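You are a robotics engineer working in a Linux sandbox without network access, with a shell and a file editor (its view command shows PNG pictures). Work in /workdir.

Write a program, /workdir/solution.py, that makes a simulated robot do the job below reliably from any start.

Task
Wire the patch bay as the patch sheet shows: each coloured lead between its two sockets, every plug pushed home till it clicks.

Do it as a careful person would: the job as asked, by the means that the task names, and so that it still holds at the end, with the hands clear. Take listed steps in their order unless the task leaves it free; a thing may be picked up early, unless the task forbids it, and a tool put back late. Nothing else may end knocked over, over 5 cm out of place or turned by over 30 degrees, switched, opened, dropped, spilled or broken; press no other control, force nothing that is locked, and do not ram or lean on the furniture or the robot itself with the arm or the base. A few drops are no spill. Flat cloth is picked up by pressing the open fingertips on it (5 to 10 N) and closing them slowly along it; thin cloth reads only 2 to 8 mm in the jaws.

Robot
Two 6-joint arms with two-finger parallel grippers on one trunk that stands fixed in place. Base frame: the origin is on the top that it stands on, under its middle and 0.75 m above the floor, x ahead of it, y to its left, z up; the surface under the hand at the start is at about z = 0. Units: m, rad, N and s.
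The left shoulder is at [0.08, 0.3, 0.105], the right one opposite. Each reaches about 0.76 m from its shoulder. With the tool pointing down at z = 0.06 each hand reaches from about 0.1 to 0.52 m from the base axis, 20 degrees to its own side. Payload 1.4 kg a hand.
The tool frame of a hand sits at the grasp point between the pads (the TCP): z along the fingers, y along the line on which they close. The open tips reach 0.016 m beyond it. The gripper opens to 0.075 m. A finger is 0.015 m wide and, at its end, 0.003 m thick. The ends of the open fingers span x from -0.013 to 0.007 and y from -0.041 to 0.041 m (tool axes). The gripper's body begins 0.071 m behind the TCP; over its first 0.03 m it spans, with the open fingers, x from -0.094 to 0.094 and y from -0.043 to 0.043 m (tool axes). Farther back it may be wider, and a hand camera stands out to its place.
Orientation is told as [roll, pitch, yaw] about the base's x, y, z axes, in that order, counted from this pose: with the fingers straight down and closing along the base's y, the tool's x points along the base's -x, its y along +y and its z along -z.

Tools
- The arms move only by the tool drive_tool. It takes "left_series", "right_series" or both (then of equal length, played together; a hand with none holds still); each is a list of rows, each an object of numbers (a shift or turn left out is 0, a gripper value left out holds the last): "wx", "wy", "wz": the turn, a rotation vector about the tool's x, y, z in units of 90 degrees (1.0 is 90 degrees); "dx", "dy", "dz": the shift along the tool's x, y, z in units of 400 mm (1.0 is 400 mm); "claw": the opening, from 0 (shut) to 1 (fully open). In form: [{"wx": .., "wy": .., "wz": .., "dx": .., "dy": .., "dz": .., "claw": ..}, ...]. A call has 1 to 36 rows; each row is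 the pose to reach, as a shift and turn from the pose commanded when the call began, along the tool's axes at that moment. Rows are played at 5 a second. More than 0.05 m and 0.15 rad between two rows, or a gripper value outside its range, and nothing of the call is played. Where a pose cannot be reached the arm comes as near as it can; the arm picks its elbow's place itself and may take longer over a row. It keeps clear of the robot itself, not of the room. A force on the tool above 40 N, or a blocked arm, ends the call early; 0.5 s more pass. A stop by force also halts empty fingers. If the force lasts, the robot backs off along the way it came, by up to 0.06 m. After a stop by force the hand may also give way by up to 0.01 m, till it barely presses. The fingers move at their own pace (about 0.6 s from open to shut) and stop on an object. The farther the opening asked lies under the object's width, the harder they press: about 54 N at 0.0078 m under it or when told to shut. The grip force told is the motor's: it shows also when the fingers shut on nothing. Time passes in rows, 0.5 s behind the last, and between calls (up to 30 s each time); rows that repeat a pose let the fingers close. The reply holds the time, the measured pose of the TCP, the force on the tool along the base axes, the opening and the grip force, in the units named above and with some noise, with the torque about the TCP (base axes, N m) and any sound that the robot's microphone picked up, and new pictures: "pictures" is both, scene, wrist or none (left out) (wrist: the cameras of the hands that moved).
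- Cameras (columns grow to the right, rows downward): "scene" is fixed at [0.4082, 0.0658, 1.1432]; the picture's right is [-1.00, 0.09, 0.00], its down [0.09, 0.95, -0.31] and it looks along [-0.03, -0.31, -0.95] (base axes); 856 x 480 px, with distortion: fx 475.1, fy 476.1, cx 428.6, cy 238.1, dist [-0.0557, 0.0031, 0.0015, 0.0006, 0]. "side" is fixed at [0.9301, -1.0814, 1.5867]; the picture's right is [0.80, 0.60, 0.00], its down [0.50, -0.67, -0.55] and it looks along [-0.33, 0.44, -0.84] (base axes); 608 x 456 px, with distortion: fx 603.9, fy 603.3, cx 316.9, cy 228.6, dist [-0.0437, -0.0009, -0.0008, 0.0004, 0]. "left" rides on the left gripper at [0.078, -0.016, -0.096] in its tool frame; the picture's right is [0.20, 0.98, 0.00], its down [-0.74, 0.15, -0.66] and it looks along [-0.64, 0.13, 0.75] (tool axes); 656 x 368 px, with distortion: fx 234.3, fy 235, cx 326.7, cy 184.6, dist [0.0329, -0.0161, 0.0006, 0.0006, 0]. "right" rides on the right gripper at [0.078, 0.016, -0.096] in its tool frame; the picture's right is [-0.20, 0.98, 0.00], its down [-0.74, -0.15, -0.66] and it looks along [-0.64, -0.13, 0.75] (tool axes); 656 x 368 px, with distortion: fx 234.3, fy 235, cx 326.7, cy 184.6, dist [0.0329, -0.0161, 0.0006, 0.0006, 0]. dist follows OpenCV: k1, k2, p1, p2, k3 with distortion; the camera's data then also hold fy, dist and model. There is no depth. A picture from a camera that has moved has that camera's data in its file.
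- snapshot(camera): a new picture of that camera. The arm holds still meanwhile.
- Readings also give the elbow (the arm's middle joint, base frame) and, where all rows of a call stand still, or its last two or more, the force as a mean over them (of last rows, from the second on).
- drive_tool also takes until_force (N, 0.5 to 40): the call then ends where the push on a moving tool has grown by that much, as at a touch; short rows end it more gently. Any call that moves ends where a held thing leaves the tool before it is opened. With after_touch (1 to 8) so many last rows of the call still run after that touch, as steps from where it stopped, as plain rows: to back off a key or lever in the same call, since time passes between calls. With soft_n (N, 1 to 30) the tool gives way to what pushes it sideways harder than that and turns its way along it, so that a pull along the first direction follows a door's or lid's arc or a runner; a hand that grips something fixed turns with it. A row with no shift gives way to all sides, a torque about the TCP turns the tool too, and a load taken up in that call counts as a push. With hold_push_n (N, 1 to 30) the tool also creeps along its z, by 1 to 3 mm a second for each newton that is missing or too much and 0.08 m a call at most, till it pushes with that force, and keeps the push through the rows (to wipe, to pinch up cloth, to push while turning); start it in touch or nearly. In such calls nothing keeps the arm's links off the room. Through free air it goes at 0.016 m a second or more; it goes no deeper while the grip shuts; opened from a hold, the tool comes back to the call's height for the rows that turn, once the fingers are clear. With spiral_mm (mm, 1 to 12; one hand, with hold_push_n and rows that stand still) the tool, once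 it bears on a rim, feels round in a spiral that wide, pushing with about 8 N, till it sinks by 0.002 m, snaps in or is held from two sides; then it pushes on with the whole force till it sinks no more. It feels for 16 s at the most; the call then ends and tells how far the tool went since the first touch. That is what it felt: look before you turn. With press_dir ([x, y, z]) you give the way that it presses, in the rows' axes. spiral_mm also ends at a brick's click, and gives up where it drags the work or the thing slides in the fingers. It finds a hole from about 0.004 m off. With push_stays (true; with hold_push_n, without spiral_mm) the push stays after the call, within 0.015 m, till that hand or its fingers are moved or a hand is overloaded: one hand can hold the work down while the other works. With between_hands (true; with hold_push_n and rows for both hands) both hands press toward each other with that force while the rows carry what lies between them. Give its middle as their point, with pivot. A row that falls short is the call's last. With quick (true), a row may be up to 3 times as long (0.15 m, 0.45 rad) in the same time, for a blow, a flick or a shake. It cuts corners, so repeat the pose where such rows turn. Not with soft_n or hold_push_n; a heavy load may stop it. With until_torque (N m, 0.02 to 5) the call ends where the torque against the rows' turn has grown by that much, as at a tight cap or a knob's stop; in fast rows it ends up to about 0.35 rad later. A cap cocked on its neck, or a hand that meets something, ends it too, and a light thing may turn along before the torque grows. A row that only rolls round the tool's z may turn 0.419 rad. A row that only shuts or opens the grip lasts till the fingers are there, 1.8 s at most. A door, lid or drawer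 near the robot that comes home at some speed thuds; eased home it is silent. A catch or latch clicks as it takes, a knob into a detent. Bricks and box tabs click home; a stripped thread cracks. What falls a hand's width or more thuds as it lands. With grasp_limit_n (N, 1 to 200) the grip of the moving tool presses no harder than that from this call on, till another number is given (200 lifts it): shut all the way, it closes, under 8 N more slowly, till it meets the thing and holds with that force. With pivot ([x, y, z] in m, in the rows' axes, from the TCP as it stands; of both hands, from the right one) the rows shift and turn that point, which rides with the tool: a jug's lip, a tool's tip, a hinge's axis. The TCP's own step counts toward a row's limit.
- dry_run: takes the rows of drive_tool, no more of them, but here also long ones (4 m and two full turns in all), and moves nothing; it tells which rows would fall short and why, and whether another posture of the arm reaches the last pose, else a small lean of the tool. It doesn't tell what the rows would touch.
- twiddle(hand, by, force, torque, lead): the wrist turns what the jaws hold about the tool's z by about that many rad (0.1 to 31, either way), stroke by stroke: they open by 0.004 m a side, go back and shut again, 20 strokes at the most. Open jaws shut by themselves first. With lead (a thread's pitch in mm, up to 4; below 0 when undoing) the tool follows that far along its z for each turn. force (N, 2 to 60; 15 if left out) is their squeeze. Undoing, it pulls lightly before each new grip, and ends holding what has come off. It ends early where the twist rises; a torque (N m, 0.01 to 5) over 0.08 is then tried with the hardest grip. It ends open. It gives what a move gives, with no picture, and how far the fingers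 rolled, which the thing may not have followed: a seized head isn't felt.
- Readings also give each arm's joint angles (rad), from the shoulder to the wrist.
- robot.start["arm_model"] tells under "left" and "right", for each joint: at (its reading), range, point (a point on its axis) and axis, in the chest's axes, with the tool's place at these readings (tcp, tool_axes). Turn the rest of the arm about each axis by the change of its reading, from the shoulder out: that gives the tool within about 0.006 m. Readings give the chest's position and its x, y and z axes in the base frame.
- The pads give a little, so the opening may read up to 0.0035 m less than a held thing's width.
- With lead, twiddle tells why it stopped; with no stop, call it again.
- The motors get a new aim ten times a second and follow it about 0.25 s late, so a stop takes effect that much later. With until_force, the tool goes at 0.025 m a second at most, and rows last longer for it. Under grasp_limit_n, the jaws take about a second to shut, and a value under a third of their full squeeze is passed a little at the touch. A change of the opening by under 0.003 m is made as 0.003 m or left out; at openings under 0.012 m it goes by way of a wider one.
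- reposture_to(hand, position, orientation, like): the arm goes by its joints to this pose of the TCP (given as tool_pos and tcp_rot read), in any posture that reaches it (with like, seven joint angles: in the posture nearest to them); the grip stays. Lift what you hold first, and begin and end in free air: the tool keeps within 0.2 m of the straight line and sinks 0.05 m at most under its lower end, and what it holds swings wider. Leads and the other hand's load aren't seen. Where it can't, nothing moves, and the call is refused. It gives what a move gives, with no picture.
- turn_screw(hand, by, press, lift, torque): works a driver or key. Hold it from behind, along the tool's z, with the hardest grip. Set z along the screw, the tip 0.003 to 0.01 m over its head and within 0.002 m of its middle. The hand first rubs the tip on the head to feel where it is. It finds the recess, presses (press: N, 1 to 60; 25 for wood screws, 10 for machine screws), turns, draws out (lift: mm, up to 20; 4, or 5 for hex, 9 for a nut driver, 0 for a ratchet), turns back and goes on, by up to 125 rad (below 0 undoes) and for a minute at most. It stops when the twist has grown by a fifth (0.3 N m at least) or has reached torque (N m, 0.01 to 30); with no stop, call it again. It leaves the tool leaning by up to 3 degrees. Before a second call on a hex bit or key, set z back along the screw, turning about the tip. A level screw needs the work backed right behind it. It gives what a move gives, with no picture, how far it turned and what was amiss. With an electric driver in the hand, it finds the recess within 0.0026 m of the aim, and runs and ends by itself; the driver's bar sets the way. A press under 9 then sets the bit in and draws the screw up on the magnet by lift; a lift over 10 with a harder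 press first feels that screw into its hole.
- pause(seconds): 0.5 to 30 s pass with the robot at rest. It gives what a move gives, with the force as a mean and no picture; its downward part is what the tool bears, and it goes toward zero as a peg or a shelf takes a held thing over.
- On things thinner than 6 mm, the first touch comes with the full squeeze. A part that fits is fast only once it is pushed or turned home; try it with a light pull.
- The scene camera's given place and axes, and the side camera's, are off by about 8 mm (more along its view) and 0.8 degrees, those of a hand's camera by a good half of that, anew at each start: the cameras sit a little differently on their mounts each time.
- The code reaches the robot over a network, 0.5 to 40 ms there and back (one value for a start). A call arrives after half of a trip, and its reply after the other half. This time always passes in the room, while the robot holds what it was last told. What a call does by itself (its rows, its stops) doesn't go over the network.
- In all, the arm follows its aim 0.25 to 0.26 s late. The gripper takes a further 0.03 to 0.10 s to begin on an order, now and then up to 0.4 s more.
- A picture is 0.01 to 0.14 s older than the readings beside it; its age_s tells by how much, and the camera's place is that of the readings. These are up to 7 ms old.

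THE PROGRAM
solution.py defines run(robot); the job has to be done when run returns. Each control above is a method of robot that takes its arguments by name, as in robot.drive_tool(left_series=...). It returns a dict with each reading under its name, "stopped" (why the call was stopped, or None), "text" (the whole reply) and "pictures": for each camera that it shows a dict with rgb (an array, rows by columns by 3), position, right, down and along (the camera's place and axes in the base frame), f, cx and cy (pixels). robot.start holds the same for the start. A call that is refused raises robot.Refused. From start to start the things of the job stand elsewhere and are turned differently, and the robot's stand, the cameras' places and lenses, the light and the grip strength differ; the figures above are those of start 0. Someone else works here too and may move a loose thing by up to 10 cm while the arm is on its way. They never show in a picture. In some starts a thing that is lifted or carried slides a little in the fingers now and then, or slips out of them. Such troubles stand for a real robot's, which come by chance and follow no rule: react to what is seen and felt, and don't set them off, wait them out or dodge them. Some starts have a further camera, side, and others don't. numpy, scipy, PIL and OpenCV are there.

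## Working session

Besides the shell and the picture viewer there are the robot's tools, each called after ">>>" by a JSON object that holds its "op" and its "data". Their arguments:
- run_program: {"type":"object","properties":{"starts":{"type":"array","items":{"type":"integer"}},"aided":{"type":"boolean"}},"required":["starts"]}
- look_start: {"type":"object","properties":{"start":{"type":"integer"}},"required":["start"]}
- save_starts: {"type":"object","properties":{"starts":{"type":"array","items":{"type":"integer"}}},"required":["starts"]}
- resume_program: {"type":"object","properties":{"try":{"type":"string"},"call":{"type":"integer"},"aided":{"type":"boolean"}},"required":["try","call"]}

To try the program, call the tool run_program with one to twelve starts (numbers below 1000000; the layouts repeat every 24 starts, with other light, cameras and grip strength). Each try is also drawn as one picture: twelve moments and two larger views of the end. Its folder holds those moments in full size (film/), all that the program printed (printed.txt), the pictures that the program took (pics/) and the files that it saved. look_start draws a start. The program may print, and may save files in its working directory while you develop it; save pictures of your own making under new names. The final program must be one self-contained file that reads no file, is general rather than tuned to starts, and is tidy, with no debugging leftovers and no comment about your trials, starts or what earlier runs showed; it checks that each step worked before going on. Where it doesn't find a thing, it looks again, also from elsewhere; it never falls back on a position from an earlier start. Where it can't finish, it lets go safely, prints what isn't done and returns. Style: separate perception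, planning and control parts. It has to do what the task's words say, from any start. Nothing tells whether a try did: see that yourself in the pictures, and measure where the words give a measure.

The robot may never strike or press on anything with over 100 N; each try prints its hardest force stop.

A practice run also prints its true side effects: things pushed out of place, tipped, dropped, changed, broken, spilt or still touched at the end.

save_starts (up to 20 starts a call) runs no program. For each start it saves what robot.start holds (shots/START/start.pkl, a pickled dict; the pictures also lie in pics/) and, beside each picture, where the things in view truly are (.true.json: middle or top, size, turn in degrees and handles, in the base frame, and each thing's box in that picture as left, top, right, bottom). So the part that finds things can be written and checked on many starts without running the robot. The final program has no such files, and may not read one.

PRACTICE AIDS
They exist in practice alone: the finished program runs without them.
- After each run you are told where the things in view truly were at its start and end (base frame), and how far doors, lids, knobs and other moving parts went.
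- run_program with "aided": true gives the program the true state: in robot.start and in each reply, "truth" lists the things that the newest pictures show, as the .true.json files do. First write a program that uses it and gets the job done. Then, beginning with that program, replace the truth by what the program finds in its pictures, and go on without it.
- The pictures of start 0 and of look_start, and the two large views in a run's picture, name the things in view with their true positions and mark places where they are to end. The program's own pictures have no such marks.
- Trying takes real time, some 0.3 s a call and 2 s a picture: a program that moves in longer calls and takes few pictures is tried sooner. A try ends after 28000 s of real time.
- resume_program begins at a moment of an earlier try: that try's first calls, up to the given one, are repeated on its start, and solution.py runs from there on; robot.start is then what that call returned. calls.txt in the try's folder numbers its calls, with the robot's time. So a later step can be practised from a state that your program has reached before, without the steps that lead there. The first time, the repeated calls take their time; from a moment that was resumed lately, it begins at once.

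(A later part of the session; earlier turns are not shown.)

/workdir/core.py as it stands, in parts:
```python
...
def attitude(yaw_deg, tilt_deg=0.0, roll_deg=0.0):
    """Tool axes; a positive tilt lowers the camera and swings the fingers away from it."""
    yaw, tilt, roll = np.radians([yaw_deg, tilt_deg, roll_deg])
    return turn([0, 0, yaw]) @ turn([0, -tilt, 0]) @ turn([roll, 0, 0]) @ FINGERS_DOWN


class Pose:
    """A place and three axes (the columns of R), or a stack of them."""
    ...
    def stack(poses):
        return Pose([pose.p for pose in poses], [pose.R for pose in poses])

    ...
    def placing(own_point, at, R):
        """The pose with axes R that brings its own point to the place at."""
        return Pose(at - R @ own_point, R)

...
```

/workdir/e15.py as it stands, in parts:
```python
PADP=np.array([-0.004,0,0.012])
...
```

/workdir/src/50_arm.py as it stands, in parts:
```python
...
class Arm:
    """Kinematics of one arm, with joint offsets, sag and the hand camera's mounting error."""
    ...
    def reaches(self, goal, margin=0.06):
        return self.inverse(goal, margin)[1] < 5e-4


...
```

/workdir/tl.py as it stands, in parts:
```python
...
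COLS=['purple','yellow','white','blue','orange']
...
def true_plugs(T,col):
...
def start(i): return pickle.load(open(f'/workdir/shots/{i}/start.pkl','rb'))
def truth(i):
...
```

```bash
cd /workdir && cat dev.py e15.py build.py sh.sh vw.py tl.py
```

```text
# ---- development harness (not part of the final program)
import pickle, time, os, copy
np.set_printoptions(precision=4,suppress=True,linewidth=170)
KEYS=('clock','left_','right_','chest ')
def extra(r): return ' | '.join(l for l in r['text'].split('\n') if not l.startswith(KEYS) and 'joints allow' not in l)
LOG=[];STATE={};TAG=['']
def say(*a):
    with open('trace.txt','a') as f: print(*a,file=f)
def tag(t): TAG[0]=t
def dump(): pickle.dump(LOG,open('log.pkl','wb'))
def axis(t):
    y=np.radians(t['yaw']);k=np.radians(t['tilt'])
    return np.array([-np.sin(y)*np.sin(k),np.cos(y)*np.sin(k),-np.cos(k)])
def plugs_of(r,col): return [(np.array(t['centre']),axis(t)) for t in r.get('truth',[]) if t['name']==col+' jack plug']
def ypr(R):
    a=Rotation.from_matrix(R@FINGERS_DOWN).as_euler('ZYX',degrees=True);return np.array([a[0],-a[1],a[2]]).round(1)
_play=Hand.play
def play(self,readings,claw,**o):
    t=time.time();ok=_play(self,readings,claw,**o);r=self.reply
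    LOG.append(dict(r,tag=TAG[0],side=self.side,cmd=(self.command.p,self.command.R),cal=(self.arm.offsets.copy(),self.arm.mount.copy()),state=copy.deepcopy(STATE)))
    P=self.pose
    say(f"{len(LOG)-1} [{TAG[0]}] t={r['clock']:.1f} p={(P.p*1000).round(1)} {ypr(P.R)} e={((self.reading.p-self.command.p)*1000).round(1)} {np.degrees(rotvec_of(self.reading.R@self.command.R.T)).round(1)} F={self.read('force')} w={self.width} g={self.read('grasp_force')} {extra(r)[:200]}".replace('stopped in row','STOP').replace("the force on the tool changed by as much as was asked; the commanded pose now lies on the row's line, as far along as the tool got",''))
    return ok
Hand.play=play
def inhand(h,col,quiet=False):
    P=h.pose;L=sorted(plugs_of(h.reply,col),key=lambda t:norm(t[0]-P.p));c,d=L[0]
    co,do=P.to_own(c),P.R.T@d
    if not quiet: say('     inhand',(co*1000).round(1),do.round(2),'theta',np.degrees(np.arctan2(do[0],do[2])).round(1),'tip',((c+.0385*d)*1000).round(0),*[f"other c={(a*1000).round(0)} d={b.round(2)}" for a,b in L[1:]])
    return co,do
def showplugs(h,col): say('     ',col,*[f"c={(a*1000).round(0)} d={b.round(2)}" for a,b in plugs_of(h.reply,col)])
def resume(robot,run,call):
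    """state after call number `call` (1-based) of the run whose log holds all calls"""
    L=pickle.load(open(f'/workdir/runs/{run}/log.pkl','rb'));LOG.extend(L[:call+1])
    now=robot.start;h=Hand.__new__(Hand);h.robot=robot;h.side='right';h.arm=Arm(L[0],'right');h.reply=now
    r=L[call];h.command=Pose(*r['cmd']);h.arm.offsets,h.arm.mount=r['cal'];STATE.update(r['state'])
    say('resumed',now['clock'],r['clock'])
    if 'truth' not in now or not now['truth']: h.reply=dict(now,truth=r.get('truth',[]))
    return h
def getbay(): return Pose(*STATE['bay'])
def dev_calibrate(robot,h):
    bay,_=find_plate(View(robot.start['pictures']['scene']),Pose([0.3,-0.25,BAY_HEIGHT]),0.2,range(-30,31,3))
    S=[];tag('cal')
    h.move(Pose([0.30,h.pose.p[1],0.13],attitude(0,5)))
    for x,y,z,yaw,tilt,roll in ((0.02,0,0.14,0,5,0),(0.02,-0.07,0.11,40,5,0),(-0.01,-0.05,0.09,0,20,15),(-0.01,0.05,0.09,0,20,-15),(0.02,0.07,0.11,-40,5,0)):
        h.move(Pose(bay.p*[1,1,0]+[x,y,z],attitude(yaw,tilt,roll)),rest=1,pictures='wrist',claw=1)
        v=h.view();f=survey_sockets(v,bay)
        if f:
            S.append((v.angles,v.told,v,*f));b2,e=calibrate(h.arm,bay,S)
            say('   n',len(f[0]),b2.p,round(e,2),np.degrees(h.arm.offsets).round(1),(h.arm.mount[:3]*1e3).round(1),np.degrees(h.arm.mount[3:]).round(1))
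    STATE['bay']=(b2.p,b2.R)
    return b2
def run(robot):
    if 'arm_model' in robot.start and robot.start['clock']==0: LOG.append(dict(robot.start,tag='start'))
    try: main(robot)
    finally: dump()
def tr(h,col):
    P=h.pose;T=sorted([t for t in h.reply.get('truth',[]) if t['name']==col+' jack plug'],key=lambda t:norm(np.array(t['centre'])-P.p))
    if T: say('     own',(P.to_own(T[0]['centre'])*1000).round(1),*[f"c={(np.array(t['centre'])*1000).round(0)} yaw={t['yaw']} tilt={t['tilt']}" for t in T])
    return [np.array(t['centre']) for t in T]
def true_plugs(r,col):
    out=[];T=r.get('truth',[])
    K=[np.array(t['corners']) for t in T if t['name']==col+' patch lead']
    for t in T:
        if t['name']!=col+' jack plug': continue
        c=np.array(t['centre']);d=axis(t)
        if K:
            k=K[0][np.argmin(abs(norm(K[0]-c)-0.0385))]
            if abs(norm(k-c)-0.0385)<0.003:
                e=unit(c-k);tl=np.radians(t['tilt']);d=np.append(unit(e[:2])*np.sin(tl),-np.cos(tl)) if norm(e[:2])>1e-6 else e
        out.append((c,d))
    return out
def tp(h,col):
    P=h.pose;L=sorted(true_plugs(h.reply,col),key=lambda t:norm(t[0]-P.p))
    if L:
        c,d=L[0];do=P.R.T@d
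        say('     own',(P.to_own(c)*1000).round(1),'theta',np.degrees(np.arctan2(do[0],do[2])).round(0),'dy',do[1].round(2),'tip',((c+.0385*d)*1000).round(0),*[f"| c={(a*1000).round(0)} d={b.round(2)}" for a,b in L])
    return L
def around(d,yaw,theta):
    """tool axes with d at theta from z in the x-z plane, camera azimuth near that of yaw"""
    y=attitude(yaw)[:,1];y=unit(y-(y@d)*d);x=np.cross(y,d)
    return np.column_stack([x,y,d])@turn([0,-np.radians(theta),0])
PADP=np.array([-0.004,0,0.012])
def dirof(th): return np.array([np.sin(th),0,np.cos(th)])
def held(h,col):
    c,d=tp(h,col)[0];P=h.pose;do=P.R.T@d;th=np.arctan2(do[0],do[2]);return P.to_own(c),th
def steepest(h,point,at,yaw,lo=-35):
    ts=np.arange(lo,40,1.);G=Pose.stack([Pose.placing(point,at,attitude(yaw,t)) for t in ts]);ok=h.arm.reaches(G,0.05)
    return ts[ok][0] if ok.any() else 30
def land(h,col,G):
    tag('down');h.move(G.shifted([0,0,0.010]),G.shifted([0,0,-0.003]),step=0.008,rest=1)
    tag('grip');h.move(claw=0,rest=2,pictures='wrist');c,th=held(h,col)
    if abs(h.width-0.0128)>0.002: raise Trouble('grip')
    return c,th
def touching(at,yaw,t):
    R=attitude(yaw,t);low=min((R@np.array([x,0,0.016]))[2] for x in(-0.008,0.004));P=Pose.placing(PADP,at,R);P.p[2]=-low;return P
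def pick(h,col,c,d,stage=None):
    g=c-0.012*d;yaw=np.degrees(np.arctan2(-d[1],-d[0]))
    way=[Pose.placing(PADP,g+[0,0,z],attitude(yaw,steepest(h,PADP,g+[0,0,z],yaw))) for z in (0.10,0.06,0.03,0.015)]
    say('pick yaw',yaw,[float(ypr(w.R)[1]) for w in way])
    P=h.pose;rad=np.degrees(np.arctan2(g[1]+0.3,g[0]-0.06))
    tag(col+' over');h.move(Pose([P.p[0],P.p[1],0.25],attitude(ypr(P.R)[0],35)),Pose([max(g[0],0.3),g[1],0.25],attitude(rad/2,35)),claw=0.45,pictures='both')
    h.move(*way[:2],pictures='wrist')
    h.move(*way[2:],step=0.02,rest=1,pictures='wrist');tp(h,col)
    t=ypr(way[-1].R)[1];c,th=land(h,col,touching(g,yaw,t))
    if stage:
        x,y,yaw=stage;at=np.array([x,y,0.007]);G=touching(at,yaw,t)
        tag('drag');h.move(h.pose.shifted([0,0,0.006]),G.shifted([0,0,0.005]),G,step=0.015,angle_step=0.08,pictures='both');tp(h,col)
        h.move(claw=0.27,rest=1)
        G=touching(at,yaw,-34)
        tag('tilt');h.move(h.aim.shifted([0,0,0.004]),G.shifted([0,0,0.004]),G.shifted([0,0,-0.003]),step=0.008,rest=1,pictures='wrist');tp(h,col)
        tag('grip');h.move(claw=0,rest=2,pictures='wrist');c,th=held(h,col)
        if abs(h.width-0.0128)>0.002: raise Trouble('grip')
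    return c,th
def raise_up(h,col,c,th,at,yaw):
    tip=c+0.0385*dirof(th);y0,t0,_=ypr(h.pose.R);p0=h.pose.to_world(tip);T=np.degrees(th)
    tag('raise');h.move(*[Pose.placing(tip,p0+(at-p0)*k+[0,0,0.008],attitude(y0+(yaw-y0)*k,t0+(T-t0)*k)) for k in (0.1,0.3,0.5,0.75,1)],step=0.02,angle_step=0.1,pictures='both');tp(h,col)
def seat(h,col,s,yaw,c,th):
    tip=c+0.0385*dirof(th);R=attitude(yaw,np.degrees(th))
    tag('hover');h.move(Pose.placing(tip,s+[0,0,0.009],R),step=0.015,rest=1,pictures='both');cc,d=tp(h,col)[0]
    for k in range(3):
        t=cc+0.0385*d;e=s-t;e[2]=0
        tag('align');h.move(h.aim.shifted(e+[0,0,s[2]+0.004-t[2]]),step=0.004,rest=1,pictures='wrist');cc,d=tp(h,col)[0]
        if norm((cc+0.0385*d-s)[:2])<0.0011: break
    top=h.aim;z0=h.pose.to_world(tip)[2]
    tag('peck');h.move(h.arm.braced(top.shifted([0,0,-0.008]),tip,-1.5*UP),step=0.005,rest=1,pictures='wrist');cc,d=tp(h,col)[0]
    for F in (2,4):
        dz=h.pose.to_world(tip)[2]-z0
        tag(f'push{F}');h.move(h.arm.braced(top.shifted([0,0,dz-0.005]),tip,-F*UP),step=0.01,rest=1,pictures='wrist');cc,d=tp(h,col)[0]
    if cc[2]>0.0805: raise Trouble('missed')
    tag('relax');h.move(h.pose,step=0.02);
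    h.move(claw=0.33,rest=1,pictures='wrist');tp(h,col)
def home(h,col,s,yaw,T=30):
    c,d=min(true_plugs(h.reply,col),key=lambda t:norm(t[0]-s));y0=ypr(h.pose.R)[0]
    for attempt in range(3):
        g=h.pose.to_world(PADP);G=Pose.placing(PADP,g,attitude(yaw,T))
        tag('steepen');h.move(G,step=0.01,angle_step=0.1,rest=1,pictures='both');tp(h,col)
        tag('grip');h.move(claw=0,rest=2,pictures='wrist');tp(h,col)
        top=h.pose;z0=top.p[2];snap=False
        for F,w in ((12,0),(16,0),(18,2.5),(21,4)):
            dz=h.pose.p[2]-z0;G=top.shifted([0,0,dz-0.004]);mid=G.to_own(s+[0,0,-0.008])
            way=[G]+([Pose.placing(mid,G.to_world(mid),turn(np.radians(w)*np.array([np.cos(a),np.sin(a),0]))@G.R) for a in np.radians(yaw+np.array([-90,-30,30,90,150,210,270]))]+[G] if w else [])
            tag(f'home{F}');h.move(*[h.arm.braced(g,PADP,-F*UP) for g in way],step=0.015,rest=1,pictures='wrist');tp(h,col)
            if 'snap' in h.reply['text']: snap=True;break
        tag('relax');h.move(h.pose,step=0.02)
        h.move(claw=0.33,rest=1,pictures='wrist');tp(h,col)
        if snap: break
    tag('flatten');h.move(Pose.placing(PADP,s+[0,0,0.03],attitude(y0,48)),step=0.01,angle_step=0.1,pictures='both');tp(h,col)
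def back(h,col,d=0.03): tag('back');h.move(h.aim.shifted(-d*unit(h.aim.R[:,2]*[1,1,0])+[0,0,0.006]),step=0.02,pictures='wrist');tp(h,col)
def second(h,col,s,yaw):
    c,d=max(true_plugs(h.reply,col),key=lambda t:norm(t[0]-s-[0,0,0.02]));say('second',c,d)
    f=attitude(yaw)@[-1,0,0];lean=np.degrees(np.arctan2(d@f,-d[2]));R=attitude(yaw,np.clip(lean+54,45,58));G=Pose.placing(PADP+[0,0,-0.003],c-0.012*d,R)
    tag('near');h.move(G@Pose([0,0,-0.035]),step=0.015,claw=0.45,pictures='wrist');c,d=tp(h,col)[0]
    c,d=max(true_plugs(h.reply,col),key=lambda t:norm(t[0]-s-[0,0,0.02]));G=Pose.placing(PADP+[0,0,-0.003],c-0.012*d,R)
    h.move(G,step=0.01,rest=1,pictures='both');tp(h,col)
    tag('grip');h.move(claw=0,rest=3,pictures='wrist');c,th=held(h,col)
    if abs(h.width-0.0128)>0.002: raise Trouble('grip')
    return c,th
def finish(h,col,s1,y1,yg,s2,y2,yp):
    home(h,col,s1,y1);back(h,col,0.025)
    c,th=second(h,col,s1,yg);tip=c+0.0385*dirof(th);t=h.pose.to_world(tip);R=h.pose.R;t[2]=0.057
    tag('carry');h.move(Pose.placing(tip,t,R),Pose.placing(tip,s2+[0,0,0.012],attitude(y2,np.degrees(th))),step=0.015,pictures='wrist')
    seat(h,col,s2,y2,c,th);home(h,col,s2,yp);back(h,col,0.02);dump()
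def first(h,col,side,stage,up,s,yaw):
    c,d=min(true_plugs(T0,col),key=lambda t:side*t[0][1])
    c,th=pick(h,col,c,d,stage);tip=c+0.0385*dirof(th);T=np.degrees(th)
    raise_up(h,col,c,th,np.array([up[0],up[1],0.012]),up[2])
    tag('lift');h.move(Pose.placing(tip,np.array([up[0],up[1],0.31]),attitude(up[2],T)),step=0.025,rest=2,pictures='both');tp(h,col)
    off=-side*attitude(yaw)[:,1]*0.015
    tag('carry');h.move(Pose.placing(tip,s*[1,1,0]+off+[0,0,0.31],attitude(yaw/2,T)),step=0.02,pictures='both');tp(h,col)
    tag('lower');h.move(Pose.placing(tip,s+off+[0,0,0.13],attitude(yaw,T)),step=0.02,rest=3,pictures='both');tp(h,col)
    h.move(Pose.placing(tip,s+off/2+[0,0,0.07],attitude(yaw,T)),step=0.012,pictures='both');tp(h,col)
    seat(h,col,s,yaw,c,th)
def main(robot):
    global T0
    h=Hand(robot,'right');dev_calibrate(robot,h);T0=robot.start;bay=Pose([0.290,-0.2905,0.045]);S=bay.to_world(SOCKETS)
    l=Hand(robot,'left');l.move(Pose([0.33,0.40,0.15],attitude(0,0)))
    first(h,'purple',-1,(0.31,-0.59,35),(0.36,-0.58,-25),S[11],0)
    finish(h,'purple',S[11],0,-10,S[4],-10,-10)
    first(h,'white',1,None,(0.29,-0.08,20),S[10],41)
    finish(h,'white',S[10],41,0,S[5],-5,-5)
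    first(h,'orange',-1,(0.19,0.10,-15),(0.24,0.12,40),S[9],15)
    finish(h,'orange',S[9],25,40,S[3],45,45)
    first(h,'yellow',1,None,(0.36,-0.52,-15),S[7],0)
    finish(h,'yellow',S[7],-25,-25,S[0],0,0)
    first(h,'blue',1,(0.27,0.0,-20),(0.29,0.0,25),S[6],45)
    finish(h,'blue',S[6],45,45,S[2],40,40)
import glob,sys
src=''.join(open(f).read() for f in sorted(glob.glob('/workdir/src/[0-9]*.py')))
open('/workdir/core.py','w').write(src.rstrip()+'\n')
if len(sys.argv)>1:
    open('/workdir/solution.py','w').write((src+''.join(open('/workdir/'+f).read()+'\n' for f in sys.argv[1:] if f!='final')).rstrip()+'\n')
#!/bin/bash
# compact trace
sed -e 's/  */ /g; s/\[ /[/g; s/\. / /g; s/\.\]/]/g; s/ \]/]/g; s/ g=[0-9.]* / /; s/t=[0-9.]* //; s/w=0.012[67] //; s/right hand out of reach, approached as far as the arm can/OUT/; s/ dy [-0-9.]*//; s/ own \[[^]]*\]//; s/\(e=\[[^]]*\]\) \[[^]]*\]/\1/' $1/trace.txt | awk '/^[0-9]/{printf "\n%s",$0;next}{printf " %s",$0}' | awk -v a=${2:-0} -v b=${3:-9999} '$1>=a&&$1<=b' | cut -c1-${4:-220}
import sys,pickle,glob
from mont import *
from geo0 import Cam
def crop(p,at=(0.29,-0.33,0.06),half=0.2,size=(656,368)):
    c=Cam(p);u,v=c.proj([at])[0];r=half*p['f']/np.linalg.norm(np.array(at)-c.p);s=size[0]/2/r
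    M=np.array([[s,0,size[0]/2-s*u],[0,s,size[1]/2-s*v]])
    return cv2.warpAffine(p['rgb'][...,::-1],M,size,flags=cv2.INTER_CUBIC)
def gam(i): return (255*(i/255.)**0.7).astype(np.uint8)
if __name__=='__main__':
    d=sys.argv[1];L=pickle.load(open(d+'/log.pkl','rb'));ims=[];lab=[]
    for k in sys.argv[2:]:
        k=int(k);r=L[k]
        for n,p in r['pictures'].items():
            ims.append(gam(p['rgb'][...,::-1] if n in('right','left') else crop(p,r['right_tool_pos'])));lab.append(f"{k} {r['tag']}")
    cv2.imwrite('v/a.png',mont(ims,3 if len(ims)>4 else 2,0.8 if len(ims)>4 else 1,lab))
import pickle,json,glob,os
from core import *
np.set_printoptions(precision=3,suppress=True,linewidth=200)
COLS=['purple','yellow','white','blue','orange']
def axis(t):
    y=np.radians(t['yaw']);k=np.radians(t['tilt'])
    return np.array([-np.sin(y)*np.sin(k),np.cos(y)*np.sin(k),-np.cos(k)])
def true_plugs(T,col):
    out=[];K=[np.array(t['corners']) for t in T if t['name']==col+' patch lead']
    for t in T:
        if t['name']!=col+' jack plug': continue
        c=np.array(t['centre']);d=axis(t)
        if K:
            k=K[0][np.argmin(abs(norm(K[0]-c)-0.0385))]
            if abs(norm(k-c)-0.0385)<0.003:
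                e=unit(c-k);tl=np.radians(t['tilt']);d=np.append(unit(e[:2])*np.sin(tl),-np.cos(tl)) if norm(e[:2])>1e-6 else e
        out.append((c,d))
    return out
def start(i): return pickle.load(open(f'/workdir/shots/{i}/start.pkl','rb'))
def truth(i):
    T=[]
    for n in('scene','side','right','left'):
        f=f'/workdir/shots/{i}/pics/000_{n}.true.json'
        if os.path.exists(f):
            for t in json.load(open(f))['things']:
                if not any(t['name']==u['name'] and t['centre']==u['centre'] for u in T): T.append(t)
    return T
```

View /workdir/start0/pics/000_scene.png

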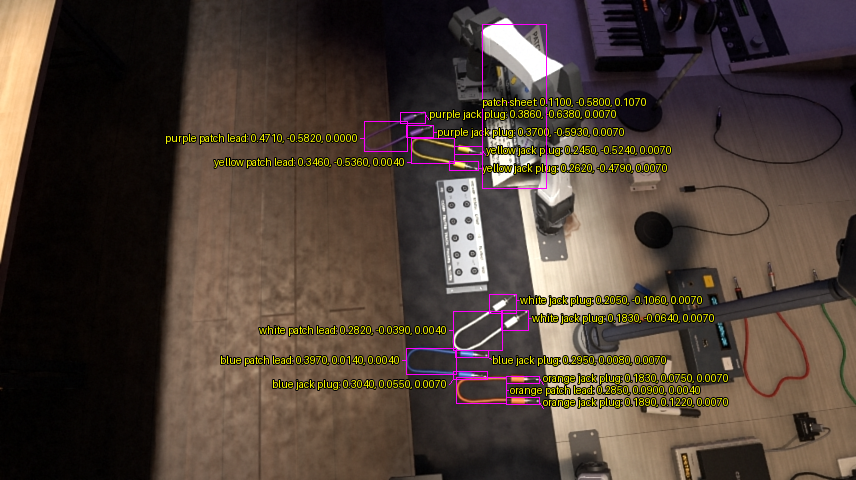

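View /workdir/start0/pics/000_side.png

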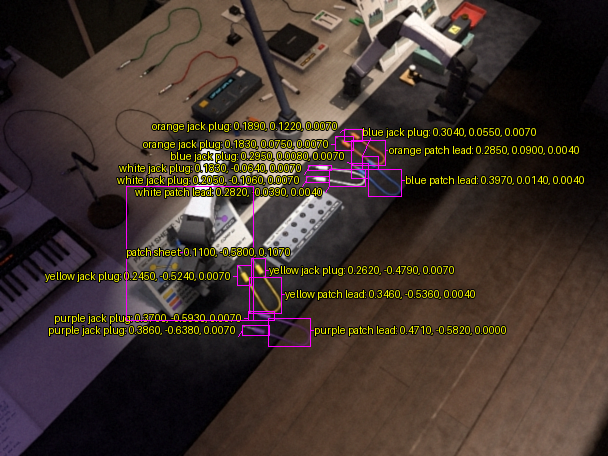

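```bash
cd /workdir && ls runs/018_start0 runs/018_start0/film && ./sh.sh runs/018_start0 6 70 250; cat mont.py
```

```text
runs/018_start0:
calls.txt
film
film.png
log.pkl
pics
printed.txt
solution.py
trace.txt

runs/018_start0/film:
00_0s.png
01_13s.png
02_27s.png
03_39s.png
04_46s.png
05_56s.png
06_65s.png
07_78s.png
08_85s.png
09_97s.png
10_108s.png
11_116s.png
6 [cal] p=[310.4 -235.3 109.6] [-39.5 5.2 -0] e=[-1.6 0.7 -0.4] F=[-0.8, 0.1, 0.2] w=0.075   n 7 [0.2921 -0.2916 0.045] 0.33 [-0 -0.4 -0.6 -0.3 -0.1 -1.6] [0.1 -0.3 7.6] [-0.2 0.3 0.1]
7 [cal] p=[333.4 400.8 149.8] [0.2 -0 0.3] e=[3.5 0.8 -0.2] F=[1.1, -0.4, 0.6] w=0.075  pick yaw 19.855214369321057 [7.0, -4.0, -11.0, -14.0]
8 [purple over] p=[382.4 -589.2 252.8] [-20.8 34.9 -0] e=[1.1 -0.3 2.9] F=[-3.4, 3.2, -4.9] w=0.0333 
9 [purple over] p=[377.3 -589.8 79.6] [19.8 -4 -0.2] e=[-1.1 0.2 0.3] F=[-5.1, 5.0, -1.0] w=0.0333 
10 [purple over] p=[381.1 -590.1 36.1] [19.9 -13.7 -0.1] e=[0.7 -0.8 1.5] F=[0.9, -0.9, 0.8] w=0.0333   theta 76.0 tip [334 -606 7] | c=[370 -593 7] d=[-0.94 -0.34 -0] | c=[386 -638 7] d=[-0.95 -0.32 -0]
11 [down] p=[380.3 -590.8 24] [20.1 -14.3 -0.3] e=[-0.1 -1.6 9.5] F=[4.9, -1.9, 7.1] w=0.0333 
12 [grip] p=[378.3 -589.2 24.4] [20 -14.6 0.1] e=[-2.1 0 10] F=[0.8, -0.2, 4.2]   theta 76.0 tip [333 -601 8] | c=[369 -589 7] d=[-0.95 -0.32 0.02] | c=[386 -638 7] d=[-0.94 -0.35 -0]
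13 [drag] p=[318.5 -592.6 25.3] [34.7 -13.5 -2.1] e=[9.4 -2.2 7.7] F=[-0.1, 2.4, 4.5] w=0.0125   theta 76.0 tip [280 -616 6] | c=[312 -594 7] d=[-0.82 -0.57 -0.02] | c=[381 -656 7] d=[-0.59 -0.81 -0]
14 [drag] p=[314.9 -591 21.3] [35.1 -13.9 -0.9] e=[5.7 -0.5 3.7] F=[1.1, 1.0, 1.7] w=0.0207 
15 [tilt] p=[313.1 -588.3 22.4] [34.9 -33.9 -0.5] e=[0.3 -0.2 7.6] F=[0.7, 0.5, 2.1] w=0.0207   theta 54.0 tip [277 -610 6] | c=[310 -590 7] d=[-0.85 -0.53 -0.03] | c=[381 -656 7] d=[-0.59 -0.81 -0]
16 [grip] p=[312.4 -588 22.5] [35 -34.4 -0.5] e=[-0.4 0.1 7.7] F=[1.0, 0.8, 2.5] w=0.0129   theta 54.0 tip [277 -609 6] | c=[308 -587 7] d=[-0.82 -0.58 -0.03] | c=[381 -656 7] d=[-0.51 -0.86 -0]
17 [raise] p=[343.2 -575 58.9] [-25 52.6 0.5] e=[-1.4 1.6 -3.2] F=[0.4, -0.3, 0.0] w=0.0129   theta 55.0 tip [352 -578 16] | c=[353 -579 54] d=[-0.02 0.02 -1] | c=[365 -670 21] d=[-0.7 -0.49 -0.52]
18 [lift] p=[344.3 -576.2 349.1] [-25.5 52.9 0.3] e=[-0.3 0.4 -2.9] F=[-0.3, 0.3, -1.7] w=0.0129   theta 54.0 tip [352 -585 307] | c=[352 -586 345] d=[0 0.03 -1] | c=[365 -648 240] d=[-0.14 -0.03 -0.99]
19 [carry] p=[291.3 -171.6 348.8] [0.5 53 -0.4] e=[-2.4 -0.2 -3.3] F=[0.7, -2.0, -3.7]   theta 53.0 tip [301 -165 308] | c=[301 -165 346] d=[0 0 -1] | c=[330 -201 233] d=[-0.18 -0.14 -0.97]
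20 [lower] p=[294 -172.7 215] [0.2 53.1 -0.3] e=[0.4 -1.3 -2.1] F=[0.7, 0.5, 0.1]   theta 53.0 tip [304 -169 173] | c=[304 -168 211] d=[0 -0.02 -1] | c=[330 -207 96] d=[-0.17 -0.13 -0.98]
21 [lower] p=[293.1 -179.6 156.3] [0.2 53.1 -0.3] e=[-0.6 -0.7 -0.8] F=[0.6, 0.6, 0.8]   theta 54.0 tip [303 -177 115] | c=[303 -177 153] d=[-0.01 -0.01 -1] | c=[321 -222 82] d=[-0.29 -0.14 -0.95]
22 [hover] p=[293.1 -186.7 96] [0 53.3 -0.2] e=[-0.5 -0.3 -0.1] F=[0.0, 1.0, 1.4]   theta 53.0 tip [304 -184 54] | c=[304 -184 93] d=[0 0 -1] | c=[323 -224 81] d=[-0.37 -0.17 -0.91]
23 [align] p=[298.5 -186.2 92.5] [-0.2 53.4 0.1] e=[-0.1 -0.8 1.9] F=[0.3, 0.1, -0.7]   theta 53.0 tip [309 -184 52] | c=[309 -184 90] d=[0 0 -1] | c=[325 -224 80] d=[-0.41 -0.18 -0.89]
24 [peck] p=[297.4 -184.2 82.4] [-0 53.5 0.5] e=[4.3 4.3 7.4] F=[0.3, -0.7, -0.5]   theta 53.0 tip [309 -183 42] | c=[309 -183 80] d=[0 0 -1] | c=[326 -224 80] d=[-0.43 -0.18 -0.88]
25 [push2] p=[298.1 -184 76.2] [-0.1 53.5 0.3] e=[7 5.6 10.7] F=[-0.4, 0.2, 2.1]   theta 53.0 tip [309 -183 34] | c=[309 -183 73] d=[0 0 -1] | c=[246 -193 55] d=[-0.77 0.48 -0.42]
26 [push4] p=[298.2 -184.5 68.7] [0.3 53.2 0.1] e=[14.9 9.8 18.8] F=[0.1, 0.7, 4.0]   theta 54.0 tip [309 -183 28] | c=[309 -183 66] d=[-0.01 -0.01 -1] | c=[250 -208 55] d=[-0.79 0.34 -0.5]
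27 [relax] p=[298.5 -183.6 69.5] [0.2 53.1 0.5] e=[0.4 0.9 0.8] F=[1.4, 0.4, 1.7] 
28 [relax] p=[298.5 -185.7 69.2] [0.4 53 -0.1] e=[0.3 -1.2 0.5] F=[0.5, 0.2, 0.5] w=0.0249   theta 53.0 tip [310 -183 28] | c=[310 -183 66] d=[0 0 -1] | c=[250 -208 55] d=[-0.79 0.34 -0.5]
29 [steepen] p=[299.9 -186.5 72.5] [-0 30 0.2] e=[-1.1 -0.9 -1.1] F=[1.3, 1.3, 0.2] w=0.0249   theta 30.0 tip [310 -183 28] | c=[310 -183 66] d=[0 0 -1] | c=[253 -208 55] d=[-0.88 0.29 -0.37]
30 [grip] p=[300.1 -184.7 72.7] [-0 30 0.5] e=[-0.9 0.9 -0.9] F=[-1.3, 0.5, -0.3] w=0.0129   theta 31.0 tip [308 -183 28] | c=[309 -183 66] d=[-0.02 0 -1] | c=[257 -208 55] d=[-0.93 0.16 -0.33]
31 [home12] p=[298.6 -185.2 69.8] [0.2 29.2 0.3] e=[38.1 17 30.1] F=[-0.1, 0.9, 11.2]   theta 30.0 tip [308 -183 27] | c=[309 -183 65] d=[-0.02 0 -1] | c=[258 -208 54] d=[-0.93 0.16 -0.33]
32 [home16] p=[297.3 -185.3 63.4] [0.4 28.6 -0.1] e=[50.8 23.1 33.9] F=[2.0, 1.2, 12.2]   theta 29.0 tip [310 -183 20] | c=[310 -183 58] d=[0 0 -1] | c=[258 -209 54] d=[-0.93 0.19 -0.31]
33 [home18] p=[296 -185.9 58.7] [0.1 29.6 0] e=[57.3 26.1 38.8] F=[-1.3, 1.3, 17.8]   theta 29.0 tip [309 -182 19] | c=[309 -183 57] d=[0.01 0.02 -1] | c=[258 -209 54] d=[-0.93 0.19 -0.31]
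34 [home21] p=[294.4 -186.8 56.7] [0.1 29.2 -0.2] e=[67 30.4 45.5] F=[-2.8, -0.4, 24.3]   theta 29.0 tip [309 -183 19] | c=[309 -183 57] d=[0 0 -1] | c=[257 -209 54] d=[-0.93 0.19 -0.33]
35 [relax] p=[299.3 -183.7 63.2] [-0.5 30.8 0.7] e=[5.1 3.2 6.6] F=[-0.5, -0.5, 1.5] 
36 [relax] p=[299.2 -182.7 63.3] [-0.6 30.8 1] e=[5 4.2 6.7] F=[-0.3, -0.3, 1.7] w=0.0249   theta 32.0 tip [309 -183 19] | c=[309 -183 57] d=[-0.01 -0.01 -1] | c=[256 -210 54] d=[-0.9 0.27 -0.34]
37 [steepen] p=[298.6 -182 63.6] [-0.1 29.8 0.1] e=[-0.7 0.7 0.2] F=[-1.0, -1.9, -1.0] w=0.0249   theta 30.0 tip [309 -183 19] | c=[309 -183 57] d=[-0.01 -0.01 -1] | c=[256 -209 54] d=[-0.9 0.27 -0.34]
38 [grip] p=[298.4 -182.5 63.9] [0 29.8 -0] e=[-0.9 0.2 0.5] F=[0.0, -0.5, 0.8]   theta 31.0 tip [308 -182 19] | c=[309 -182 57] d=[-0.02 0 -1] | c=[256 -209 55] d=[-0.92 0.18 -0.34]
39 [home12] p=[297.1 -184 62.2] [0.1 29.5 -0.1] e=[38 16.1 30.4] F=[0.4, 1.5, 11.8]   theta 29.0 tip [309 -182 19] | c=[309 -182 57] d=[0 0 -1] | c=[256 -209 55] d=[-0.92 0.18 -0.34]
40 [home16] p=[295.7 -184.4 60] [0.3 28.9 -0.5] e=[50.4 22 37.1] F=[-0.1, -1.2, 16.4]   theta 29.0 tip [309 -182 19] | c=[309 -182 57] d=[0 0 -1] | c=[256 -209 55] d=[-0.92 0.18 -0.34]
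41 [home18] p=[294.8 -185.3 58.4] [0.1 30 -0.9] e=[56.7 24.4 41] F=[-3.5, -1.0, 21.8]   theta 30.0 tip [309 -181 19] | c=[309 -182 57] d=[0.01 0.02 -1] | c=[256 -209 55] d=[-0.91 0.19 -0.36]
42 [home21] p=[293.5 -186.1 56.8] [0.7 29.4 -1.5] e=[66.1 28.5 45.1] F=[-3.3, -0.9, 24.0]   theta 29.0 tip [309 -181 19] | c=[309 -182 57] d=[0.01 0.02 -1] | c=[256 -209 55] d=[-0.91 0.19 -0.36]
43 [relax] p=[299 -184.1 63.3] [0 30.8 -0.2] e=[5.7 2.2 6.6] F=[-0.5, 0.3, 4.9] 
44 [relax] p=[298.5 -188.1 63.5] [0.3 30.9 -1.6] e=[5.1 -1.9 6.8] F=[-1.0, 0.3, 3.4] w=0.0247   theta 32.0 tip [308 -182 19] | c=[309 -182 57] d=[-0.02 0 -1] | c=[255 -210 55] d=[-0.89 0.27 -0.37]
45 [steepen] p=[299.4 -189.4 63.4] [-0.1 30 -0.1] e=[0.8 -1 -0.3] F=[-0.4, 0.3, -0.1] w=0.0247   theta 31.0 tip [308 -182 19] | c=[309 -182 57] d=[-0.02 0 -1] | c=[255 -210 55] d=[-0.88 0.29 -0.37]
46 [grip] p=[299.6 -185 63.9] [-0.3 30.2 0.9] e=[1.1 3.4 0.2] F=[-0.6, 1.1, -0.1]   theta 30.0 tip [309 -182 19] | c=[309 -183 57] d=[0.01 0.02 -1] | c=[256 -209 55] d=[-0.91 0.19 -0.36]
47 [home12] p=[297.9 -185.3 62.2] [0.1 29.6 0.9] e=[38.8 17.7 31.3] F=[-1.5, -0.7, 15.0]   theta 31.0 tip [308 -183 18] | c=[309 -183 56] d=[-0.02 0 -1] | c=[256 -209 55] d=[-0.91 0.19 -0.36]
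48 [home16] p=[296.3 -186 59.7] [0.4 29.2 0.6] e=[51.5 23.5 37.9] F=[0.7, 1.4, 19.1]   theta 29.0 tip [309 -183 18] | c=[309 -183 56] d=[0 0 -1] | c=[256 -209 55] d=[-0.91 0.19 -0.36]
49 [home18] p=[295.5 -186.2 58.4] [0.4 30 -0.1] e=[58.2 26.7 42.2] F=[-3.3, 0.8, 22.1]   theta 30.0 tip [309 -182 19] | c=[309 -183 57] d=[0.01 0.02 -1] | c=[256 -209 55] d=[-0.91 0.19 -0.37]
50 [home21] p=[294 -187.2 56.5] [0.2 29.6 0] e=[67.8 30.7 46] F=[-3.1, 0.9, 23.5]   theta 30.0 tip [309 -183 18] | c=[309 -183 56] d=[0 0 -1] | c=[256 -209 55] d=[-0.9 0.21 -0.37]
51 [relax] p=[298.5 -183.4 63.5] [-0.3 31.2 1] e=[4.7 3.9 7] F=[-1.4, -1.8, 0.7] 
52 [relax] p=[298.8 -182.3 63.6] [-0.5 31.3 1.7] e=[5 5.1 7.2] F=[0.5, -0.4, 2.3] w=0.0247   theta 31.0 tip [309 -183 18] | c=[309 -183 56] d=[0 0 -1] | c=[256 -210 55] d=[-0.89 0.24 -0.37]
53 [flatten] p=[296 -182.5 81] [0.7 47.6 0] e=[-1.4 0.6 0.9] F=[0.2, 0.1, 0.6] w=0.0247   theta 48.0 tip [309 -183 18] | c=[309 -183 56] d=[0 0 -1] | c=[253 -211 55] d=[-0.84 0.32 -0.44]
54 [back] p=[273 -181.7 87.1] [0.6 47.9 0.2] e=[0.6 1.6 1.1] F=[1.1, -0.3, -1.1] w=0.0247   theta 48.0 tip [309 -183 18] | c=[309 -183 56] d=[0 0 -1] | c=[253 -211 55] d=[-0.84 0.32 -0.44] second [0.253 -0.211 0.055] [-0.8382 0.3245 -0.4384]
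55 [near] p=[229 -209.1 88.2] [-9.6 44.8 -0.2] e=[-0.6 -0.1 -0.3] F=[0.4, -0.4, -2.4] w=0.0336   theta 108.0 tip [221 -199 38] | c=[253 -211 55] d=[-0.84 0.32 -0.44] | c=[309 -183 56] d=[0 0 -1]
56 [near] p=[254.3 -214.5 65.3] [-10.1 45.3 0.1] e=[0.3 -1.2 1.6] F=[-0.9, -0.3, -1.3] w=0.0336   theta 109.0 tip [221 -199 38] | c=[253 -211 55] d=[-0.84 0.32 -0.44] | c=[309 -183 56] d=[0 0 -1]
57 [grip] p=[254.4 -214.9 64.5] [-10.2 44.9 0] e=[0.4 -1.7 0.7] F=[-0.8, 0.3, 0.6]   theta 111.0 tip [217 -207 39] | c=[252 -213 55] d=[-0.9 0.16 -0.41] | c=[309 -183 56] d=[0 0 -1]
58 [carry] p=[257.9 -222.7 101.9] [-26.9 87.8 12.2] e=[-0.3 1 -1.4] F=[0.3, 1.3, 0.5] 
59 [hover] p=[257.5 -222.5 99.7] [-32.6 87.8 17.9] e=[-0.7 1.2 -0.6] F=[0.3, -0.9, 0.1]   theta 111.0 tip [245 -219 59] | c=[259 -223 94] d=[-0.38 0.11 -0.92] | c=[309 -183 56] d=[-0 -0 -1]
60 [align] p=[283.6 -227.6 93.4] [-21.6 84.6 4.4] e=[-0.4 1.7 1.2] F=[-0.9, 0.3, 0.9]   theta 111.0 tip [269 -223 52] | c=[285 -228 87] d=[-0.42 0.13 -0.9] | c=[309 -183 56] d=[-0 -0 -1]
61 [align] p=[286 -229.9 92] [-24.5 83.9 6.9] e=[0 2.2 2.8] F=[-1.3, -1.8, 3.0]   theta 111.0 tip [271 -224 52] | c=[287 -230 86] d=[-0.43 0.16 -0.89] | c=[309 -183 56] d=[-0 -0 -1]
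62 [align] p=[287.5 -230.1 90.6] [-22 83.7 4.3] e=[1.3 4 3.9] F=[-1.2, -2.6, 2.9]   theta 111.0 tip [272 -224 51] | c=[288 -230 85] d=[-0.43 0.15 -0.89] | c=[309 -183 56] d=[-0 -0 -1]
63 [peck] p=[288.5 -229.7 88.5] [-11.9 82.9 -6.2] e=[4.1 5.5 14] F=[-6.7, -3.2, 13.3]   theta 111.0 tip [273 -225 50] | c=[290 -230 84] d=[-0.45 0.14 -0.88] | c=[309 -183 56] d=[-0 -0 -1]
64 [push2] p=[288.1 -230.4 88.7] [-14 82.9 -4.3] e=[4.2 5.3 14.7] F=[-3.2, -2.2, 12.1]   theta 111.0 tip [272 -226 50] | c=[289 -231 84] d=[-0.45 0.13 -0.88] | c=[309 -183 56] d=[-0 -0 -1]
65 [push4] p=[288.3 -230.8 87.9] [-13.2 82.7 -5.3] e=[6.6 6.6 19.9] F=[-1.0, -2.6, 11.9]   theta 111.0 tip [272 -225 50] | c=[289 -231 84] d=[-0.44 0.16 -0.88] | c=[309 -183 56] d=[-0 -0 -1]
import cv2,numpy as np,sys
def mont(ims,cols,scale=1.0,labels=None):
    h=max(i.shape[0] for i in ims);w=max(i.shape[1] for i in ims)
    rows=(len(ims)+cols-1)//cols
    M=np.zeros((rows*h,cols*w,3),np.uint8)
    for k,i in enumerate(ims):
        if i.ndim==2: i=cv2.cvtColor(i,cv2.COLOR_GRAY2BGR)
        i=i.copy()
        if labels: cv2.putText(i,str(labels[k]),(4,18),cv2.FONT_HERSHEY_SIMPLEX,0.6,(0,255,0),2)
        M[(k//cols)*h:(k//cols)*h+i.shape[0],(k%cols)*w:(k%cols)*w+i.shape[1]]=i
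    if scale!=1: M=cv2.resize(M,None,fx=scale,fy=scale,interpolation=cv2.INTER_AREA if scale<1 else cv2.INTER_CUBIC)
    return M
```

```bash
cd /workdir && python3 build.py && cat > t8.py <<'E'
from tl import *
s=start(0);arm=Arm(s,'right');PADP=np.array([-0.004,0,0.012])
print(np.degrees(arm.low),np.degrees(arm.high))
yaws=np.arange(-80,81,5.)
for T in (-33,):
  print('tilt',T)
  for y in np.arange(0.20,-0.72,-0.04):
    row=[]
    for x in np.arange(0.16,0.41,0.04):
        G=Pose.stack([Pose.placing(PADP,np.array([x,y,0.012]),attitude(w,T)) for w in yaws]);ok=arm.reaches(G,0.05)
        row.append(''.join('#' if o else ('|' if w==0 else '.') for o,w in zip(ok,yaws))[::2])
    print(f'{y:+.2f}',' '.join(row))
for i in range(24):
    T=truth(i);b=[t for t in T if 'bay' in t['name']]
    out=[]
    for c in COLS:
        P=true_plugs(T,c)
        if len(P)==2:
            m=(P[0][0]+P[1][0])/2;d=P[0][1]+P[1][1];out.append(f"{c[0]}({m[0]*100:.0f},{m[1]*100:.0f},{np.degrees(np.arctan2(-d[1],-d[0])):+.0f})")
        else: out.append(c[0]+'?')
    print(i,' '.join(out),[(t['name'],t['centre'],t['yaw']) for t in b])
E
python3 t8.py
```

```text
[-148.  -88.    2.  -88.    2. -118.] [173. 118. 175.  88. 178. 118.]
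tilt -33
+0.20 ....###.|........ ...###..|........ ...##...|........ ...##...|........ ..##....|........ ........|........ ........|........
+0.16 ....####|........ ...####.|........ ...###..|........ ..###...|........ ..##....|........ ..##....|........ .##.....|........
+0.12 ...#####|........ ...#####|........ ..#####.|........ ..####..|........ ..###...|........ .###....|........ .##.....|........
+0.08 ...######........ ...#####|........ ..#####.|........ ..####..|........ .#####..|........ .####...|........ .###....|........
+0.04 ...#######....... ..#######........ ..######|........ .######.|........ .#####..|........ .####...|........ ####....|........
-0.00 ..#########...... ..########....... .########........ .######.|........ ######..|........ #####...|........ ####....|........
-0.04 ..##########..... .##########...... .########........ ########|........ #######.|........ ######..|........ ####....|........
-0.08 .################ #############...# ##########....... ########|........ #######.|........ ######..|........ #####...|........
-0.12 ################# ################# ############..### #########.......# #######.|........ ######..|........ #####...|........
-0.16 ################# ################# ################# ##########...#### #######.|......## ######..|.......# ####....|........
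-0.20 ################# ################# ################# ################# ########|.....### ######..|......## ####....|.......#
-0.24 ################# ################# ################# ################# ########|...##### #####...|.....### ####....|......##
-0.28 ################# ################# ################# ################# #######.|..###### #####...|....#### ###.....|.....###
-0.32 ################# ################# ################# ################# ######..|.####### ####....|...##### ###.....|.....###
-0.36 ################# ################# ################# ################# #####...|######## ###.....|...##### ##......|....####
-0.40 ################# ################# ################# ################# ###.....|######## ##......|..###### #.......|....####
-0.44 ################# ################# ################# ####...########## ##......|.####### #.......|..###### ........|....####
-0.48 ################# ################# ###..############ #.......######### ........|.####### ........|..###### ........|...#####
-0.52 ################. #...############# .......########## ........|######## ........|.####### ........|..###### ........|...#####
-0.56 .....##########.. ......##########. ........########. ........|######## ........|.####### ........|..###### ........|....####
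-0.60 ......#########.. .......########.. ........########. ........|.######. ........|..###### ........|...##### ........|....####
-0.64 .......#######... ........#######.. ........|######.. ........|.######. ........|..#####. ........|...####. ........|....####
-0.68 ........######... ........|#####... ........|.#####.. ........|..####.. ........|..#####. ........|...####. ........|....###.
0 p(38,-62,+19) y(25,-50,-20) w(19,-8,+29) b(30,3,-11) o(19,10,-7) []
1 p(27,-60,-20) y(27,-49,+2) w(15,-13,-16) b(25,-2,-38) o(21,12,-11) []
2 p(26,-61,-7) y(22,-50,-0) w(38,-6,-6) b(38,5,-27) o(26,14,-23) []
3 p(26,-61,+24) y(28,-51,-0) w(30,-7,+32) b(16,-9,+36) o(30,13,+25) []
4 p(36,-60,+8) y(32,-50,+5) w(16,-9,+32) b(30,1,-29) o(32,11,+7) []
5 p(23,-61,+18) y(18,-47,+15) w(18,-6,-34) b(25,5,-6) o(36,12,-21) []
6 p(38,-59,-12) y(18,-47,+5) w(18,-8,+8) b(24,1,+12) o(34,11,+2) []
7 p(30,-60,-24) y(21,-49,-29) w(17,-19,-7) b(22,1,+25) o(29,17,-20) []
8 p(33,-55,+16) y(28,-44,+6) w(18,-6,-2) b(27,7,+18) o(28,18,+9) []
9 p(32,-61,-17) y(30,-51,-14) w(14,-12,+4) b(15,3,-3) o(22,17,-6) []
10 p(29,-60,-12) y(29,-50,-13) w(19,-11,-5) b(23,5,+5) o(30,16,+31) []
11 p(29,-60,+10) y(27,-49,+8) w(29,-6,-11) b(15,-1,-26) o(31,5,+3) []
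12 p(30,-60,+25) y(23,-49,-8) w(19,-7,-27) b(29,4,+5) o(24,14,+30) []
13 p(34,-60,+11) y(34,-51,-0) w(24,-6,-14) b(36,1,-13) o(33,16,+29) []
14 p(28,-60,-5) y(25,-49,+3) w(16,-9,+29) b(38,4,-22) o(27,0,+8) []
15 p(25,-60,+13) y(31,-50,+24) w(16,-11,-24) b(31,2,+12) o(18,11,-20) []
16 p(27,-60,-2) y(28,-50,+5) w(15,-10,+19) b(24,4,+2) o(19,14,-28) []
17 p(31,-61,-5) y(35,-51,+17) w(21,-8,+8) b(19,1,+5) o(19,14,-0) []
18 p(37,-60,-36) y(30,-52,-17) w(16,-8,+30) b(27,1,+29) o(32,16,+3) []
19 p(23,-59,+3) y(32,-53,+14) w(19,-12,+39) b(14,0,-8) o(33,18,+2) []
20 p(24,-60,-19) y(31,-50,-9) w(15,-8,+16) b(29,2,-28) o(16,16,+5) []
21 p(29,-60,+5) y(22,-49,-22) w(18,-8,-8) b(29,5,-2) o(25,17,-27) []
22 p(30,-61,+19) y(36,-50,+24) w(17,-15,+11) b(17,2,+33) o(29,11,+3) []
23 p(31,-64,+10) y(26,-51,-8) w(16,-10,+7) b(18,0,-8) o(34,18,+29) []
```

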